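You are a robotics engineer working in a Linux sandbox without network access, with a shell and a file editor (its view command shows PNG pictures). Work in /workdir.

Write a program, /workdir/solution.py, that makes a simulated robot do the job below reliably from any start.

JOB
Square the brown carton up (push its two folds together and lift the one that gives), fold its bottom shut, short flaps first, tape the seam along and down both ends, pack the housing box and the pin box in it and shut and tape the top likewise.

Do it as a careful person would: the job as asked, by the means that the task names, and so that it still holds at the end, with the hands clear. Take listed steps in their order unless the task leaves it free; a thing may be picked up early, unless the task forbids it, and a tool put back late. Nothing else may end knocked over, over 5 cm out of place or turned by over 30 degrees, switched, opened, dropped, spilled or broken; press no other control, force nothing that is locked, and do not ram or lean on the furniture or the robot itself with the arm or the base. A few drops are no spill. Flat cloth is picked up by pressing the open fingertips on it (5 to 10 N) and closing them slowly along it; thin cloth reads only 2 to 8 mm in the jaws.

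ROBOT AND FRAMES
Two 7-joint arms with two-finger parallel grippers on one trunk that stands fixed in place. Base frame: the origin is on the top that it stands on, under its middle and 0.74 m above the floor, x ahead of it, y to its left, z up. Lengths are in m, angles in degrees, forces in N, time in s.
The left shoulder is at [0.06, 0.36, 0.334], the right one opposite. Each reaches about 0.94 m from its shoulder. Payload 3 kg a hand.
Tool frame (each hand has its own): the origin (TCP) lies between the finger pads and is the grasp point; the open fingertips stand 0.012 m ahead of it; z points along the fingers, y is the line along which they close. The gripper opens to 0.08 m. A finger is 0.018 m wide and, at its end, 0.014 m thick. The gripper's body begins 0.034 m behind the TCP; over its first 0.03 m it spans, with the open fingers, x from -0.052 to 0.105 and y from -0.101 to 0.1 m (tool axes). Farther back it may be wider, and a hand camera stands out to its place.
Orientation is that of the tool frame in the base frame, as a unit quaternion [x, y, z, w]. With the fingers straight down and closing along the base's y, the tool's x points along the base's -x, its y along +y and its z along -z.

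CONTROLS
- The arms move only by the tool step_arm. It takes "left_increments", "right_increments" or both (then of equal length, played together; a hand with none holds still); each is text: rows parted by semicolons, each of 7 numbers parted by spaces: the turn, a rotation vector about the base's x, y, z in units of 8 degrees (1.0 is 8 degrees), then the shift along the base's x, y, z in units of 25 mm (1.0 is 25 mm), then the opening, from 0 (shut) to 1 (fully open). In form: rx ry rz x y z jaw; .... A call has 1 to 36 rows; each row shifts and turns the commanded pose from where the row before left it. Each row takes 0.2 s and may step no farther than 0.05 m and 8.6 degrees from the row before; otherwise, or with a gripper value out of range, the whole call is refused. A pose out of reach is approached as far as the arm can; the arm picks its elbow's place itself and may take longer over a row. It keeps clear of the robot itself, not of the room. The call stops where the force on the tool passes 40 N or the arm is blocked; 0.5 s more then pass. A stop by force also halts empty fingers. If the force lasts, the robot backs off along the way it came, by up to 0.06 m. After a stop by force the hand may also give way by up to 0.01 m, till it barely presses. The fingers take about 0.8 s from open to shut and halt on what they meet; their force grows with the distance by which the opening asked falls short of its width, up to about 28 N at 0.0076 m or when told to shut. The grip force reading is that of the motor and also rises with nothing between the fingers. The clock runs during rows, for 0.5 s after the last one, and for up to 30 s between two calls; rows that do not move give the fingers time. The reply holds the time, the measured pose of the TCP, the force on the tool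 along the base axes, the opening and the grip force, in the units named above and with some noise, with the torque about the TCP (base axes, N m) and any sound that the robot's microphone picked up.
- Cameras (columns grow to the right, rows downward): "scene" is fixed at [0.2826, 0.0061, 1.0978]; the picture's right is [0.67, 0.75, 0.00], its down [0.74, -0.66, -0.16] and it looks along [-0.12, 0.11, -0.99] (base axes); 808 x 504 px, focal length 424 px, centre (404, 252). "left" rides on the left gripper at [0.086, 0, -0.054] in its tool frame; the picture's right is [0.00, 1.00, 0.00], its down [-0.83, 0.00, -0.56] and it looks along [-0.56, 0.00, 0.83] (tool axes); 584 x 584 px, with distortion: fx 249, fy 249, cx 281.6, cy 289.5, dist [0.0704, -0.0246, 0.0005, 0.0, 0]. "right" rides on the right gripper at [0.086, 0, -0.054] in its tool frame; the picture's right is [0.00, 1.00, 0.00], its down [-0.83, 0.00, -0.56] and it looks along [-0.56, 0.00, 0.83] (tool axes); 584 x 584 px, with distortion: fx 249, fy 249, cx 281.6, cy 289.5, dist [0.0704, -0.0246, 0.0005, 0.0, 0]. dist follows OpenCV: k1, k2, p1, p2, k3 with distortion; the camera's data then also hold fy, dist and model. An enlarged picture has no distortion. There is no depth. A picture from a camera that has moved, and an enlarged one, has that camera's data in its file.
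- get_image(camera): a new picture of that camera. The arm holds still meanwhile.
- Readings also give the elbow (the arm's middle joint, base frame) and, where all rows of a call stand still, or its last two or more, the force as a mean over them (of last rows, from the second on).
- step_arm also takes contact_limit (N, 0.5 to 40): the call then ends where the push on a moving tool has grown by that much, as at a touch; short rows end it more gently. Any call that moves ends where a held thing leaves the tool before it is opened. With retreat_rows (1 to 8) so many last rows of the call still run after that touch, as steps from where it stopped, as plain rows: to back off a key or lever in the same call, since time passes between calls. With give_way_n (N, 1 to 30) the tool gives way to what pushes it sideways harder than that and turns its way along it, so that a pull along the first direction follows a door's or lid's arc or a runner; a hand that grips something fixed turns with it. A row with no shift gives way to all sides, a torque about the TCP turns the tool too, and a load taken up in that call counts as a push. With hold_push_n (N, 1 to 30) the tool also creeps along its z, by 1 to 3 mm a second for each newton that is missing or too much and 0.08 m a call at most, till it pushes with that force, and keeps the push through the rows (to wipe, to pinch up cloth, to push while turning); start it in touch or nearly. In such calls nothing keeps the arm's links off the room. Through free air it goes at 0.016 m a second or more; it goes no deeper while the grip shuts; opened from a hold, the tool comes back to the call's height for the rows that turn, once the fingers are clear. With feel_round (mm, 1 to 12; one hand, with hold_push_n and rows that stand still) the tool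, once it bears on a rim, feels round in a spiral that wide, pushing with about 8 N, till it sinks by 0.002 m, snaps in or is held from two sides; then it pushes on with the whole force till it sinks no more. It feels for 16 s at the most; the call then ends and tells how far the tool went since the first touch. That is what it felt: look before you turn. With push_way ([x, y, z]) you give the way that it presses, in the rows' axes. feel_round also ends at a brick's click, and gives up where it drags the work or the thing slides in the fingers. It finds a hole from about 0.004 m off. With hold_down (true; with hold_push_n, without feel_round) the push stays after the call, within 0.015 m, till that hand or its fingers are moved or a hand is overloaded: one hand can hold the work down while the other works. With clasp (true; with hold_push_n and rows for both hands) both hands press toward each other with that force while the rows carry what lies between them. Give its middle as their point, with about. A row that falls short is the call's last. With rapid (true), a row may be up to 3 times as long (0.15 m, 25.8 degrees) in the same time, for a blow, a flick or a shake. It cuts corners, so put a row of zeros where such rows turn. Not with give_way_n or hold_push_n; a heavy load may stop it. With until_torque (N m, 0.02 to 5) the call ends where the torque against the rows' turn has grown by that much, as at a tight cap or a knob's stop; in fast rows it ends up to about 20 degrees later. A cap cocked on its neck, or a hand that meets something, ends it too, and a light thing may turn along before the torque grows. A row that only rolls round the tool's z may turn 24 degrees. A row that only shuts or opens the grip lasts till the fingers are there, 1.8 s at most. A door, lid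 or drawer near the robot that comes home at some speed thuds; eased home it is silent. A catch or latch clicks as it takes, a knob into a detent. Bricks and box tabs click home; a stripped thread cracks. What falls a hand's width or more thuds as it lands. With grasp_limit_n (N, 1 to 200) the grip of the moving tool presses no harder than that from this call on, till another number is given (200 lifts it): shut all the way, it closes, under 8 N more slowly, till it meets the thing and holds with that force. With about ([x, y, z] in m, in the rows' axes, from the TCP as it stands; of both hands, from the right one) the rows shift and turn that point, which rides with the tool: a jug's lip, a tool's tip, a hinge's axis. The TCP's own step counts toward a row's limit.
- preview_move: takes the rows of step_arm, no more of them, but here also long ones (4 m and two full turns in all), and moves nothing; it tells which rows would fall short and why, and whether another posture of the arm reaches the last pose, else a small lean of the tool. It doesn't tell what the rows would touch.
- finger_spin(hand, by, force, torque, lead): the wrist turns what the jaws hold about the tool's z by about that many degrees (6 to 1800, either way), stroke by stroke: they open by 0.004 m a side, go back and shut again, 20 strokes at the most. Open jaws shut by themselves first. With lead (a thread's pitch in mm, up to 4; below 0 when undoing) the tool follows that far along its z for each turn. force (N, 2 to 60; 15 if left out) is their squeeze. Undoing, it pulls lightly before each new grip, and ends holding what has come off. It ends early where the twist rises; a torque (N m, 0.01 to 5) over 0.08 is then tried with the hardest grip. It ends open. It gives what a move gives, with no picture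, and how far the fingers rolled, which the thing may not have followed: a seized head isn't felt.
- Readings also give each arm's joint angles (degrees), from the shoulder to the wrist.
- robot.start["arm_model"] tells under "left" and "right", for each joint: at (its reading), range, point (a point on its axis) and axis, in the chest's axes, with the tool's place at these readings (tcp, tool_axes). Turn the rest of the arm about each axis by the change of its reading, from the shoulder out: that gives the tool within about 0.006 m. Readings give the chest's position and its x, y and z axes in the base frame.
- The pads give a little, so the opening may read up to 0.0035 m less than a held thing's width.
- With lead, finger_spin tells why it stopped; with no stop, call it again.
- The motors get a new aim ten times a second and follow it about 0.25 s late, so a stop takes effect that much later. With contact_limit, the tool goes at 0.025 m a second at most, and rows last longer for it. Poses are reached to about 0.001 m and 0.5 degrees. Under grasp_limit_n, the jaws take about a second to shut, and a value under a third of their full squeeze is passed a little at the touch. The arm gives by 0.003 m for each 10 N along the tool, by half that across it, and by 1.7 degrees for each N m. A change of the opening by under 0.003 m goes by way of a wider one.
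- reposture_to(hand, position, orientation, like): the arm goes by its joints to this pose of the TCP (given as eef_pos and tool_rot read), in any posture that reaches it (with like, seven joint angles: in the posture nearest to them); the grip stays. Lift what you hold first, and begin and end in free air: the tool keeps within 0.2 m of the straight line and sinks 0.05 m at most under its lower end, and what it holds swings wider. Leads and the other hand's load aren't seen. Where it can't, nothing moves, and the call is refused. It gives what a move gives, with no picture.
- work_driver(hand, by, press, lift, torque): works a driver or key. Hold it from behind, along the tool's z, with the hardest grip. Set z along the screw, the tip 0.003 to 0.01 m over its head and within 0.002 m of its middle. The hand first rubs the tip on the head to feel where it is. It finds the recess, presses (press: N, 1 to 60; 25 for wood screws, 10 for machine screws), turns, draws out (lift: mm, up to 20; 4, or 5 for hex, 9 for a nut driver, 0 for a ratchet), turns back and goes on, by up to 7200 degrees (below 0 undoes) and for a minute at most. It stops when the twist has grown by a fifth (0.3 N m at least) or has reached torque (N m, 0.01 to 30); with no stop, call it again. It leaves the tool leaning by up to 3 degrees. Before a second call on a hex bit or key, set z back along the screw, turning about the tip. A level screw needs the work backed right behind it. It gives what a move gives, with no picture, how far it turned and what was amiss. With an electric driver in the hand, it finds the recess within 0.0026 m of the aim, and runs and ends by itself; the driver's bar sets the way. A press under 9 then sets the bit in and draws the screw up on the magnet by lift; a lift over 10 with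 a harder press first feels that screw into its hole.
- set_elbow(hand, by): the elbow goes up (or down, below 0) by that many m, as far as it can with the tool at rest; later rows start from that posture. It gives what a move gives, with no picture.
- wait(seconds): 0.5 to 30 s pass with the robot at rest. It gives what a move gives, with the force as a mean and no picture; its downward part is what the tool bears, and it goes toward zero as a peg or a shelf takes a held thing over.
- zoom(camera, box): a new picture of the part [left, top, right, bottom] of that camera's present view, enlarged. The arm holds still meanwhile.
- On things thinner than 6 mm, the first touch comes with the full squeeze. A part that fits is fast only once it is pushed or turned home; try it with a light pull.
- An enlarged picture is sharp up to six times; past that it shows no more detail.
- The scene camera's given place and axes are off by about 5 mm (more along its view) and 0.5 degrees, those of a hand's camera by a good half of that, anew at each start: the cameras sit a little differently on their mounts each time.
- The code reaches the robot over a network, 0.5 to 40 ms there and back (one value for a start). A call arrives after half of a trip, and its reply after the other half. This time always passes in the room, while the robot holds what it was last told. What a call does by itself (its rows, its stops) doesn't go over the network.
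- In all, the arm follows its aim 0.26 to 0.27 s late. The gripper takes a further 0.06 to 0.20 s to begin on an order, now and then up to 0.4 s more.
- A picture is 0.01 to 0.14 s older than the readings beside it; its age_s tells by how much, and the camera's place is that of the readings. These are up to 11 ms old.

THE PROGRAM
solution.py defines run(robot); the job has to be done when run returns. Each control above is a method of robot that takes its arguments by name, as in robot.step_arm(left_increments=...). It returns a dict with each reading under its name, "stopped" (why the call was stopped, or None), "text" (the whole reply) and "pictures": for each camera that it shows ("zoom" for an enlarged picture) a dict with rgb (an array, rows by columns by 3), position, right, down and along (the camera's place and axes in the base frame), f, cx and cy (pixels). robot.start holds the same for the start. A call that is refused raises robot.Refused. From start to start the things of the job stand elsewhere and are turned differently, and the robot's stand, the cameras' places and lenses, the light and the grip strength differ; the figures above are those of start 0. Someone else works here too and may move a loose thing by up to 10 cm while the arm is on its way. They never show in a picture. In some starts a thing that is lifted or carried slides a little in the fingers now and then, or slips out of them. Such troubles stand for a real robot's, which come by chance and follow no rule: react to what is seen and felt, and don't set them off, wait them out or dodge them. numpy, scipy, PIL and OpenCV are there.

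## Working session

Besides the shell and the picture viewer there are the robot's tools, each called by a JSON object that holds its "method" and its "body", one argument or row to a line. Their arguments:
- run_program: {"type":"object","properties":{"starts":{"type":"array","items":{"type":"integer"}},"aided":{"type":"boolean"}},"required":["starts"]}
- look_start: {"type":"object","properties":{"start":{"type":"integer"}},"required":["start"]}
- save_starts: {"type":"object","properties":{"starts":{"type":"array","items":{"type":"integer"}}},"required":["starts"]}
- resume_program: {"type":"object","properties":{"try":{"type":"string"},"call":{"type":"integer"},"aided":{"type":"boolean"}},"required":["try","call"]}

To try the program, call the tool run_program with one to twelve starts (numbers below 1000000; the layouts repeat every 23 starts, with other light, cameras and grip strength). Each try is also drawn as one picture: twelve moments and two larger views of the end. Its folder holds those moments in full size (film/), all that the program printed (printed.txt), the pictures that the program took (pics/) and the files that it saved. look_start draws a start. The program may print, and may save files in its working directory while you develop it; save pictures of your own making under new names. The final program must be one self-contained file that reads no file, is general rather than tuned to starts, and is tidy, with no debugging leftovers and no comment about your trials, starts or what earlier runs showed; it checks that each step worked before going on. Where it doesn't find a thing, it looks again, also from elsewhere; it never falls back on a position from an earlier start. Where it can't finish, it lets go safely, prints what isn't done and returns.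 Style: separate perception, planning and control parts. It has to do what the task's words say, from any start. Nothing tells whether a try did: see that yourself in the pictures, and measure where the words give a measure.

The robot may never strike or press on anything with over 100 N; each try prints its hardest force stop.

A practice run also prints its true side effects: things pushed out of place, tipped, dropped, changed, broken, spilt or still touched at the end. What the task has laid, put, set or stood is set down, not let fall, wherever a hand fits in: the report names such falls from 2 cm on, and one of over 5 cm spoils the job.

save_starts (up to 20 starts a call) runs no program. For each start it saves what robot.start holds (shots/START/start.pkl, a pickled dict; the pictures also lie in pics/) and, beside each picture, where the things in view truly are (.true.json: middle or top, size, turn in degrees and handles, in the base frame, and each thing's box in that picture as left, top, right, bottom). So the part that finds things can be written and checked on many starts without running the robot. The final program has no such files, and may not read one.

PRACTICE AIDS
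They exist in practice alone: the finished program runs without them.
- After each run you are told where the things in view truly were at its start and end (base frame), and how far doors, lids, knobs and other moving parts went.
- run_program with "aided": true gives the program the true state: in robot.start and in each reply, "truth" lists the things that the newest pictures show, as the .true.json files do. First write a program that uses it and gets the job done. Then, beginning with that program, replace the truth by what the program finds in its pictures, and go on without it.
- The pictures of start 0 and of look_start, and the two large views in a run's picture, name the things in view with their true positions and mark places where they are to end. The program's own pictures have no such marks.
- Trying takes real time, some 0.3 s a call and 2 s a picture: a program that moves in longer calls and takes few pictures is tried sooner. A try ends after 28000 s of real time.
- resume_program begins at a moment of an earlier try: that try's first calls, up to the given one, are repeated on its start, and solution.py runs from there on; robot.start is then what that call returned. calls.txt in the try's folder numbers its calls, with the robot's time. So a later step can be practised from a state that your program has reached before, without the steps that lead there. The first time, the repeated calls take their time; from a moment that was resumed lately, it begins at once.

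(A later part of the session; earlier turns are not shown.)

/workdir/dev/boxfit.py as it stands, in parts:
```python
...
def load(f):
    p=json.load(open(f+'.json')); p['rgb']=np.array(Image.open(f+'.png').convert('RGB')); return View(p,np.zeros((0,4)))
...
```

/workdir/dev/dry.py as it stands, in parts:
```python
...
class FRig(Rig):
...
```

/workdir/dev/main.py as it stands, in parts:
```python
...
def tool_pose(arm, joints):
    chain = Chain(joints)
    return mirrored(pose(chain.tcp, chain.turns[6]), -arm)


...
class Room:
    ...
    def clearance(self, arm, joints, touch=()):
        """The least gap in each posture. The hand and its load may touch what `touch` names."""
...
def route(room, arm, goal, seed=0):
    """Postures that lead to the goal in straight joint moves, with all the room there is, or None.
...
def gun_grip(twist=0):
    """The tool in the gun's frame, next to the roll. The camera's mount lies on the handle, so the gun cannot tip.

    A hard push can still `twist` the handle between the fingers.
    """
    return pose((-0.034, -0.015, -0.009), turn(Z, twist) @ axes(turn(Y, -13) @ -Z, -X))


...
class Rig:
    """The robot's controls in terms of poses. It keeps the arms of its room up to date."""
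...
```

```bash
cd /workdir; sed -n 415,426p runs/108_start3/calls.txt | cut -c1-260; ls runs/108_start3/film runs/108_start3/pics | tr '\n' ' ' | cut -c1-1500; echo; grep -B12 "slipped" runs/106_start43/log.txt | tail -6 | cut -c1-200; sed -n 314,319p runs/106_start43/calls.txt | cut -c1-260
```

```text
415 905.9 s step_arm
416 911.8 s step_arm
417 913.8 s reposture_to
418 915.7 s reposture_to
419 918.4 s reposture_to
420 929.1 s reposture_to
421 931.0 s reposture_to
422 932.6 s reposture_to
423 934.5 s reposture_to
424 936.8 s step_arm
425 941.1 s step_arm
426 941.8 s reposture_to
runs/108_start3/film: 00_0s.png 01_50s.png 02_89s.png 03_146s.png 04_197s.png 05_312s.png 06_443s.png 07_644s.png 08_760s.png 09_941s.png 10_1035s.png 11_1197s.png  runs/108_start3/pics: 000_left.json 000_left.png 000_right.json 000_right.png 000_scene.json 000_scene.png 006_left.json 006_left.png 012_left.json 012_left.png 015_right.json 015_right.png 021_right.json 021_right.png 029_left.json 029_left.png 032_left.json 032_left.png 039_right.json 039_right.png 042_right.json 042_right.png 047_right.json 047_right.png 061_right.json 061_right.png 073_right.json 073_right.png 090_left.json 090_left.png 094_left.json 094_left.png 099_scene.json 099_scene.png 111_left.json 111_left.png 162_left.json 162_left.png 165_left.json 165_left.png 190_left.json 190_left.png 193_left.json 193_left.png 208_left.json 208_left.png 227_right.json 227_right.png 240_right.json 240_right.png 258_left.json 258_left.png 274_left.json 274_left.png 289_left.json 289_left.png 292_left.json 292_left.png 305_left.json 305_left.png 316_left.json 316_left.png 334_right.json 334_right.png 345_right.json 345_right.png 369_right.json 369_right.png 392_left.json 392_left.png 412_right.json 412_right.png 486_right.json 486_right.png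 490_scene.json 490_scene.png 493_left.json 493_left.png 495_left.json 495_left.png 497_left.json 497_left.png 499_left.json 499_left.png 502_left.json 502_left.png 507_right.json 507_right.png 509_right.json 509_right.png 511_right.json 511_right.png 513_right.json 513_right.png 

   [313] l p[0.1177, 0.5581, 0.0182] F[1.2, 0.4, 2.2] o0.0604 q[-30, 28, -44, 157, -135, -12, -106] r p[0.2021, -0.0015, 0.2005] F[-0.4, -1.1, 9.5] o0.0253 q[-34, 67, 102, 151, -68, 76, -156] {'contac
   [314] l p[0.1179, 0.5578, 0.0182] F[0.8, 1.1, 2.5] o0.0221 T-0.12 M[0.2, 1.0, 2.5] g36 q[-30, 28, -44, 157, -134, -12, -106] r p[0.2018, -0.0014, 0.2005] F[-0.5, -2.6, 11.7] o0.0253 M[-0.2, -2.4, 1
   [315] l p[0.1168, 0.5578, 0.0724] F[-0.2, -0.1, -4.5] o0.0221 T0.11 g36 q[-4, 27, -67, 157, -145, -23, -93] r p[0.2018, -0.0013, 0.2005] F[0.2, -4.0, 12.0] o0.0253 q[-34, 67, 102, 151, -68, 76, -15
   [316] r p[0.202, -0.0013, 0.2005] F[-0.2, -2.5, 9.1] rp
   [317] r p[0.202, -0.0013, 0.2005] F[-0.7, -2.5, 12.0] rp stopped (left hand): the held thing left the tool; the commanded pose is now the measured one
While trying to tape the bottom: a thing slipped out of the fingers.
314 663.2 s step_arm
315 665.1 s step_arm
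316 666.9 s reposture_to
317 667.6 s reposture_to
318 669.1 s step_arm
319 670.9 s step_arm
```

```bash
cd /workdir; cat dev/dry.py; python3 - <<'E'
import sys; sys.path.insert(0,'dev')
from main import *
np.set_printoptions(precision=3,suppress=True)
G=tool_pose(-1,[-36,-42,-1,168,-31,33,-17])@np.linalg.inv(gun_grip()); print(G)
E
python3 dev/sheet.py 108_3 490,493,495,497,499,509 -c 3 -h 330
```

```text
"""kinematic dry run"""
import main,pickle,sys,traceback,inspect
from sc import *
LOG=[]; PATHS=[]
def caller():
    return '/'.join(f.function for f in inspect.stack(0)[2:9][::-1] if f.filename.endswith('main.py') and f.function not in('attempt','go','shift','begin','approach','view_from'))
class Bot:
    Refused=KeyError
    def __init__(s,k): s.start=pickle.load(open(f'/workdir/shots/{k}/start.pkl','rb'))
class FRig(Rig):
    def tool(s,arm): return tool_pose(arm,s.room.joints[arm])
    def force(s,arm):
        c=caller()
        if 'square_up' in c: return vec(0,arm*22,0)
        return vec(0,0,4)
    def opening(s,arm):
        c=caller(); return 0.053 if 'box' in c else 0.022 if 'gun' in c else 0.013
    def view(s,arm=None): return None
    def _swing(s,arm,goal,most): s.room.joints[arm]=np.array(goal,float); return True
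    def feel(s,arm,by,**k): s.shift(arm,np.array(by)*0.55); return True
    def bear(s,arm,d,f,way=None,**k):
        s.sounds+=['rip']*3
        if way: s.play({arm:way})
    def play(s,ways,**k):
        for arm,way in ways.items():
            T=[s.tool(arm)]
            for a,b in zip(way,way[1:]):
                sh,sp=difference(a,b); T.append(pose(T[-1][:3,3]+sh,turn(sp,1)@T[-1][:3,:3]))
            if len(T)<2: continue
            P,e=follow(arm,s.room.joints[arm][None],subdivide(T,*FINE)); P=P[0]
            g=s.room.clearance(arm,P,('table',*s.room.blocks)).min() if len(ways)==1 else 1
            if e[0]>0.005 or joint_margin(P).min()<2 or g<0: LOG.append(f'!{caller()} err{e[0]:.3f} jm{joint_margin(P).min():.0f} gap{g:.3f}')
            s.room.joints[arm]=P[-1]; PATHS.append(P)
        return False
def truth(k):
    T=layout(k); side=1 if T['housing box']['centre'][1]<0 else -1
    F={n:fr(T[n]) for n in BOX_SIZE}
    import json,os
    G=json.load(open('/workdir/dev/layouts.json'))[str(k)]
    F[GUN]=flat_pose(*G['gun']); F[CARTON]=flat_pose(*G['flat'])
    return side,F,G.get('leaf')
def leafblock(x,y,yaw): return [Block.around(flat_pose(x,y,yaw+90)@pose((-0.0965,0,0),turn(Y,28)),cuboid((-0.008,-0.25,0),(0.05,0.25,0.3)))]
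def dry(k,upto=99,first=0):
    side,F,lf=truth(k); main.Rig=FRig; job=Job(Bot(k)); b=job.bench
    def survey():
        for arm in ARM_NAME: b.overviews(arm)
        for n,f in F.items(): b.put(n,f)
        if lf: job.room.blocks['leaflet']=leafblock(*lf)
        b.side=side
    b.survey=survey; once=[1]
    def pick_out(name,*a):
        if name==CARTON and abs(b.frames[name][1,3])<0.05 and once: once.pop(); b.put(name,b.frames[name]@flat_pose(0.01,-0.01*side,yaw_of(F[CARTON])+3))
        return True
    b.pick_out=pick_out
    main.fit_tube=lambda v,f,s,o:Match(vec(*f[:2,3],yaw_of(f),o),1,1)
    main.fit_carton=lambda v,g,d:(g,Match(0,1,1))
    main.seam_taped=main.end_taped=lambda *a:True; main.handle_end=lambda v:1; main.camera_correction=lambda *a:pose(); job.tape_runs=lambda:False
    main.find_box=lambda v,c,size,floor:(lambda f:Match(vec(*f[:2,3],yaw_of(f)),1,1))(b.frames['housing box' if c=='blue' else 'pin box'])
    def pt(*a):
        p=PT(*a)
        if p and 'rating' not in caller(): LOG.append('plan %.2f'%(p.score if p else -9)+f' x{a[2].x:.3f} g{p.gun.score:.2f} h{p.holder.score:.2f} b{p.backstop.score:.2f} '+(' | '.join(parts(replace(a[0],loads={a[1]:gun_load(a[3]),-a[1]:NO_LOAD}),m,o,(CARTON,)) for m,o in((a[1],p.gun),(-a[1],p.holder),(-a[1],p.backstop))) if p.score<0.45 else ''))
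        return p
    main.plan_taping=pt
    main.print=lambda *a,**k:LOG.append('plan %.2f'%a[1]) if str(a[0])=='plan' else None
    def ranked(room,arm,found):
        r=RK(room,arm,found)
        if not r or r[0].score<0.3:
            o=r[0] if r else max(found,key=lambda o:o.score,default=None)
            LOG.append(f'{caller()} {o.score:.2f} '+parts(room,arm,o,('table',CARTON)) if o else caller()+' none')
        return r
    main.ranked=ranked; LOG.clear(); t=time.time()
    for i,(name,step) in enumerate(job.steps()[:upto]):
        n=len(LOG)
        try: step()
        except Trouble as e: LOG.append(f'FAIL {i} {name}: {e}'); break
    print(f'== {k} side {side} {time.time()-t:.0f}s',*dict.fromkeys(LOG),sep='\n   ',flush=True)
    return job
RK=main.ranked; PT=main.plan_taping
if __name__=='__main__':
    for k in sys.argv[1].split(','): dry(int(k),int(sys.argv[2]) if len(sys.argv)>2 else 99)
    pickle.dump(np.vstack(PATHS),open(f'/tmp/paths_{sys.argv[1]}.pkl','wb'))
[[ 0.998 -0.016  0.064  0.378]
 [-0.016  0.884  0.467 -0.579]
 [-0.064 -0.467  0.882  0.306]
 [ 0.     0.     0.     1.   ]]
['/workdir/runs/108_start3'] 6
```

View /workdir/runs/108_start3/film/09_941s.png

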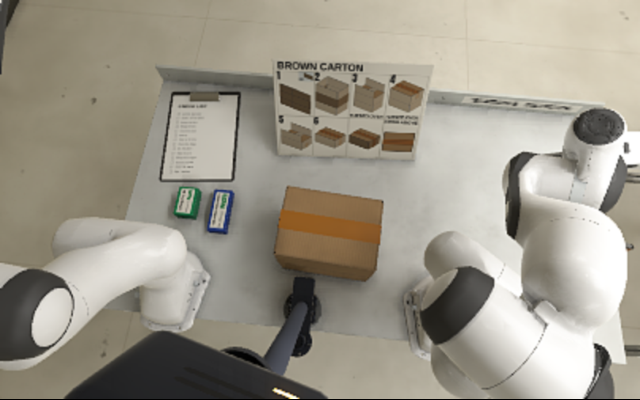

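```bash
cd /workdir; cat > dev/gunroutes.py <<'E'
"""collects the gun's travels of dry runs: (room, arm, goal) -> /tmp/gr_LAYOUT.pkl"""
import sys,copy,pickle,dry,main
from main import *
T=main.Rig.travel
def travel(s,arm,goal):
    if len(s.room.loads[arm]): got.append((copy.deepcopy(s.room),arm,np.array(goal)))
    return T(s,arm,goal)
dry.FRig.travel=travel
for k in sys.argv[1].split(','):
    got=[]; dry.dry(int(k)); pickle.dump(got,open(f'/tmp/gr_{k}.pkl','wb'))
E
cat > dev/gunshow.py <<'E'
import sys,pickle,glob,time; sys.path.insert(0,'/workdir/dev')
from main import *
import cv2
fs=sorted(glob.glob('/tmp/gr_*.pkl')); im=np.full((330*2,700*2,3),255,np.uint8); cols=[(0,0,255),(0,160,0),(255,0,0),(200,0,200)]
for f in fs:
    for i,(room,arm,goal) in enumerate(pickle.load(open(f,'rb'))):
        t=time.time(); path=route(room,arm,goal); t=time.time()-t
        if not path: print(f,i,'NONE'); continue
        Q=np.vstack([np.linspace(a,b,int(np.abs(a-b).max()/2)+2) for a,b in zip([room.joints[arm],*path],path)])
        G=np.array([tool_pose(arm,q)@np.linalg.inv(gun_grip()) for q in Q]); P=G[:,:3,3]; ds=np.linalg.norm(np.diff(P,axis=0),axis=1); dq=np.abs(np.diff(Q,axis=0)).max(1)
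        print(f[8:-4],i,'corners',len(path),'len %.2f deg %3.0f zmax %.2f zmean %.2f xmax %.2f ymax %.2f gap %.3f t %.1f'%(ds.sum(),dq.sum(),P[:,2].max(),(P[1:,2]*dq).sum()/dq.sum(),P[:,0].max(),np.abs(P[:,1]).max(),room.clearance(arm,Q[5:-5]).min(),t))
        ox=350+700*(arm<0)
        for u,oy in((0,300),(2,630)): cv2.polylines(im,[np.c_[ox-P[:,1]*380,oy-P[:,u]*380].astype(np.int32)],False,cols[i],1)
for ox in(350,1050):
    for oy in(300,630):
        for v in np.arange(0,0.71,0.1): cv2.line(im,(ox-340,int(oy-v*380)),(ox+340,int(oy-v*380)),(225,225,225) if abs(v-0.3)>0.01 else (120,120,120),1)
        for y in(-0.6,-0.3,0,0.3,0.6): cv2.line(im,(int(ox-y*380),oy),(int(ox-y*380),oy-270),(225,225,225),1)
cv2.imwrite('/workdir/view/a.png',im)
E
cd dev; export OMP_NUM_THREADS=1 OPENBLAS_NUM_THREADS=1; (python3 gunroutes.py 0,7,20 >/dev/null & python3 gunroutes.py 3,4,13 > /dev/null; wait); python3 gunshow.py
```

```text
0 0 corners 4 len 0.82 deg 197 zmax 0.26 zmean 0.18 xmax 0.29 ymax 0.69 gap 0.023 t 0.7
0 1 corners 4 len 1.40 deg 211 zmax 0.35 zmean 0.26 xmax 0.40 ymax 0.72 gap -0.019 t 7.2
0 2 corners 6 len 1.21 deg 231 zmax 0.19 zmean 0.13 xmax 0.31 ymax 0.70 gap 0.015 t 1.3
0 3 corners 4 len 1.43 deg 280 zmax 0.27 zmean 0.20 xmax 0.35 ymax 0.74 gap -0.024 t 6.4
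13 0 corners 5 len 2.02 deg 321 zmax 0.55 zmean 0.38 xmax 0.54 ymax 0.61 gap 0.012 t 12.6
13 1 corners 3 len 0.89 deg 213 zmax 0.32 zmean 0.14 xmax 0.26 ymax 0.74 gap 0.022 t 4.7
13 2 corners 2 len 2.65 deg 215 zmax 0.65 zmean 0.33 xmax 0.93 ymax 0.84 gap 0.032 t 11.9
13 3 corners 5 len 0.80 deg 251 zmax 0.23 zmean 0.14 xmax 0.27 ymax 0.64 gap -0.001 t 3.1
20 0 corners 4 len 0.62 deg 186 zmax 0.21 zmean 0.14 xmax 0.30 ymax 0.64 gap 0.023 t 1.9
20 1 corners 3 len 1.22 deg 223 zmax 0.32 zmean 0.22 xmax 0.41 ymax 0.56 gap 0.006 t 8.2
20 2 corners 6 len 0.81 deg 214 zmax 0.19 zmean 0.13 xmax 0.31 ymax 0.63 gap 0.015 t 3.5
20 3 corners 4 len 1.43 deg 220 zmax 0.42 zmean 0.30 xmax 0.37 ymax 0.54 gap -0.022 t 6.8
3 0 corners 4 len 1.72 deg 272 zmax 0.41 zmean 0.22 xmax 0.48 ymax 0.62 gap 0.023 t 7.5
3 1 corners 2 len 0.68 deg 226 zmax 0.32 zmean 0.15 xmax 0.37 ymax 0.61 gap 0.002 t 4.5
3 2 corners 5 len 1.47 deg 317 zmax 0.29 zmean 0.19 xmax 0.46 ymax 0.47 gap 0.022 t 8.1
3 3 corners 6 len 0.64 deg 200 zmax 0.23 zmean 0.14 xmax 0.40 ymax 0.57 gap -0.014 t 1.0
4 0 corners 4 len 1.88 deg 224 zmax 0.42 zmean 0.29 xmax 0.57 ymax 0.80 gap 0.019 t 9.7
4 1 corners 2 len 0.67 deg 169 zmax 0.32 zmean 0.19 xmax 0.33 ymax 0.65 gap 0.025 t 0.7
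4 2 corners 3 len 1.78 deg 255 zmax 0.46 zmean 0.31 xmax 0.61 ymax 0.67 gap 0.020 t 10.3
4 3 corners 3 len 0.65 deg 183 zmax 0.23 zmean 0.15 xmax 0.34 ymax 0.65 gap -0.016 t 0.5
7 0 corners 4 len 0.62 deg 186 zmax 0.21 zmean 0.14 xmax 0.30 ymax 0.64 gap 0.023 t 1.9
7 1 corners 3 len 1.22 deg 223 zmax 0.32 zmean 0.22 xmax 0.41 ymax 0.56 gap 0.006 t 8.7
7 2 corners 6 len 0.81 deg 214 zmax 0.19 zmean 0.13 xmax 0.31 ymax 0.63 gap 0.015 t 3.4
7 3 corners 4 len 1.43 deg 220 zmax 0.42 zmean 0.30 xmax 0.37 ymax 0.54 gap -0.022 t 6.7
```

View /workdir/view/a.png

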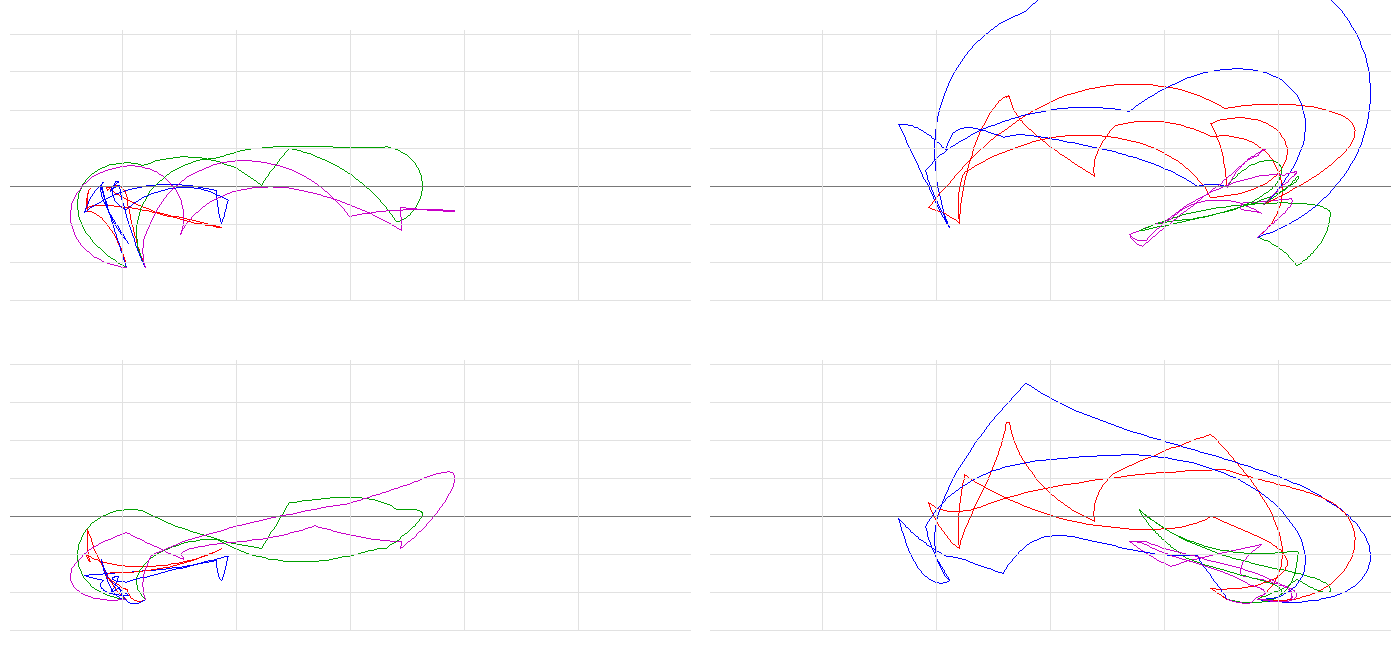

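```bash
cd /workdir && ls && wc -l src/*.py
```

```text
dev
pics
runs
shots
solution.py
src
src_ctx10
src_ctx11
src_ctx13
src_ctx14
src_ctx15
src_ctx16
src_ctx17
src_ctx18
src_ctx8
src_ctx9
start0
view
   252 src/a_base.py
    95 src/b_shapes.py
   313 src/c_see.py
   183 src/d_plan.py
   244 src/e_ways.py
   154 src/f_control.py
   184 src/g_bench.py
   610 src/h_job.py
  2035 total
```

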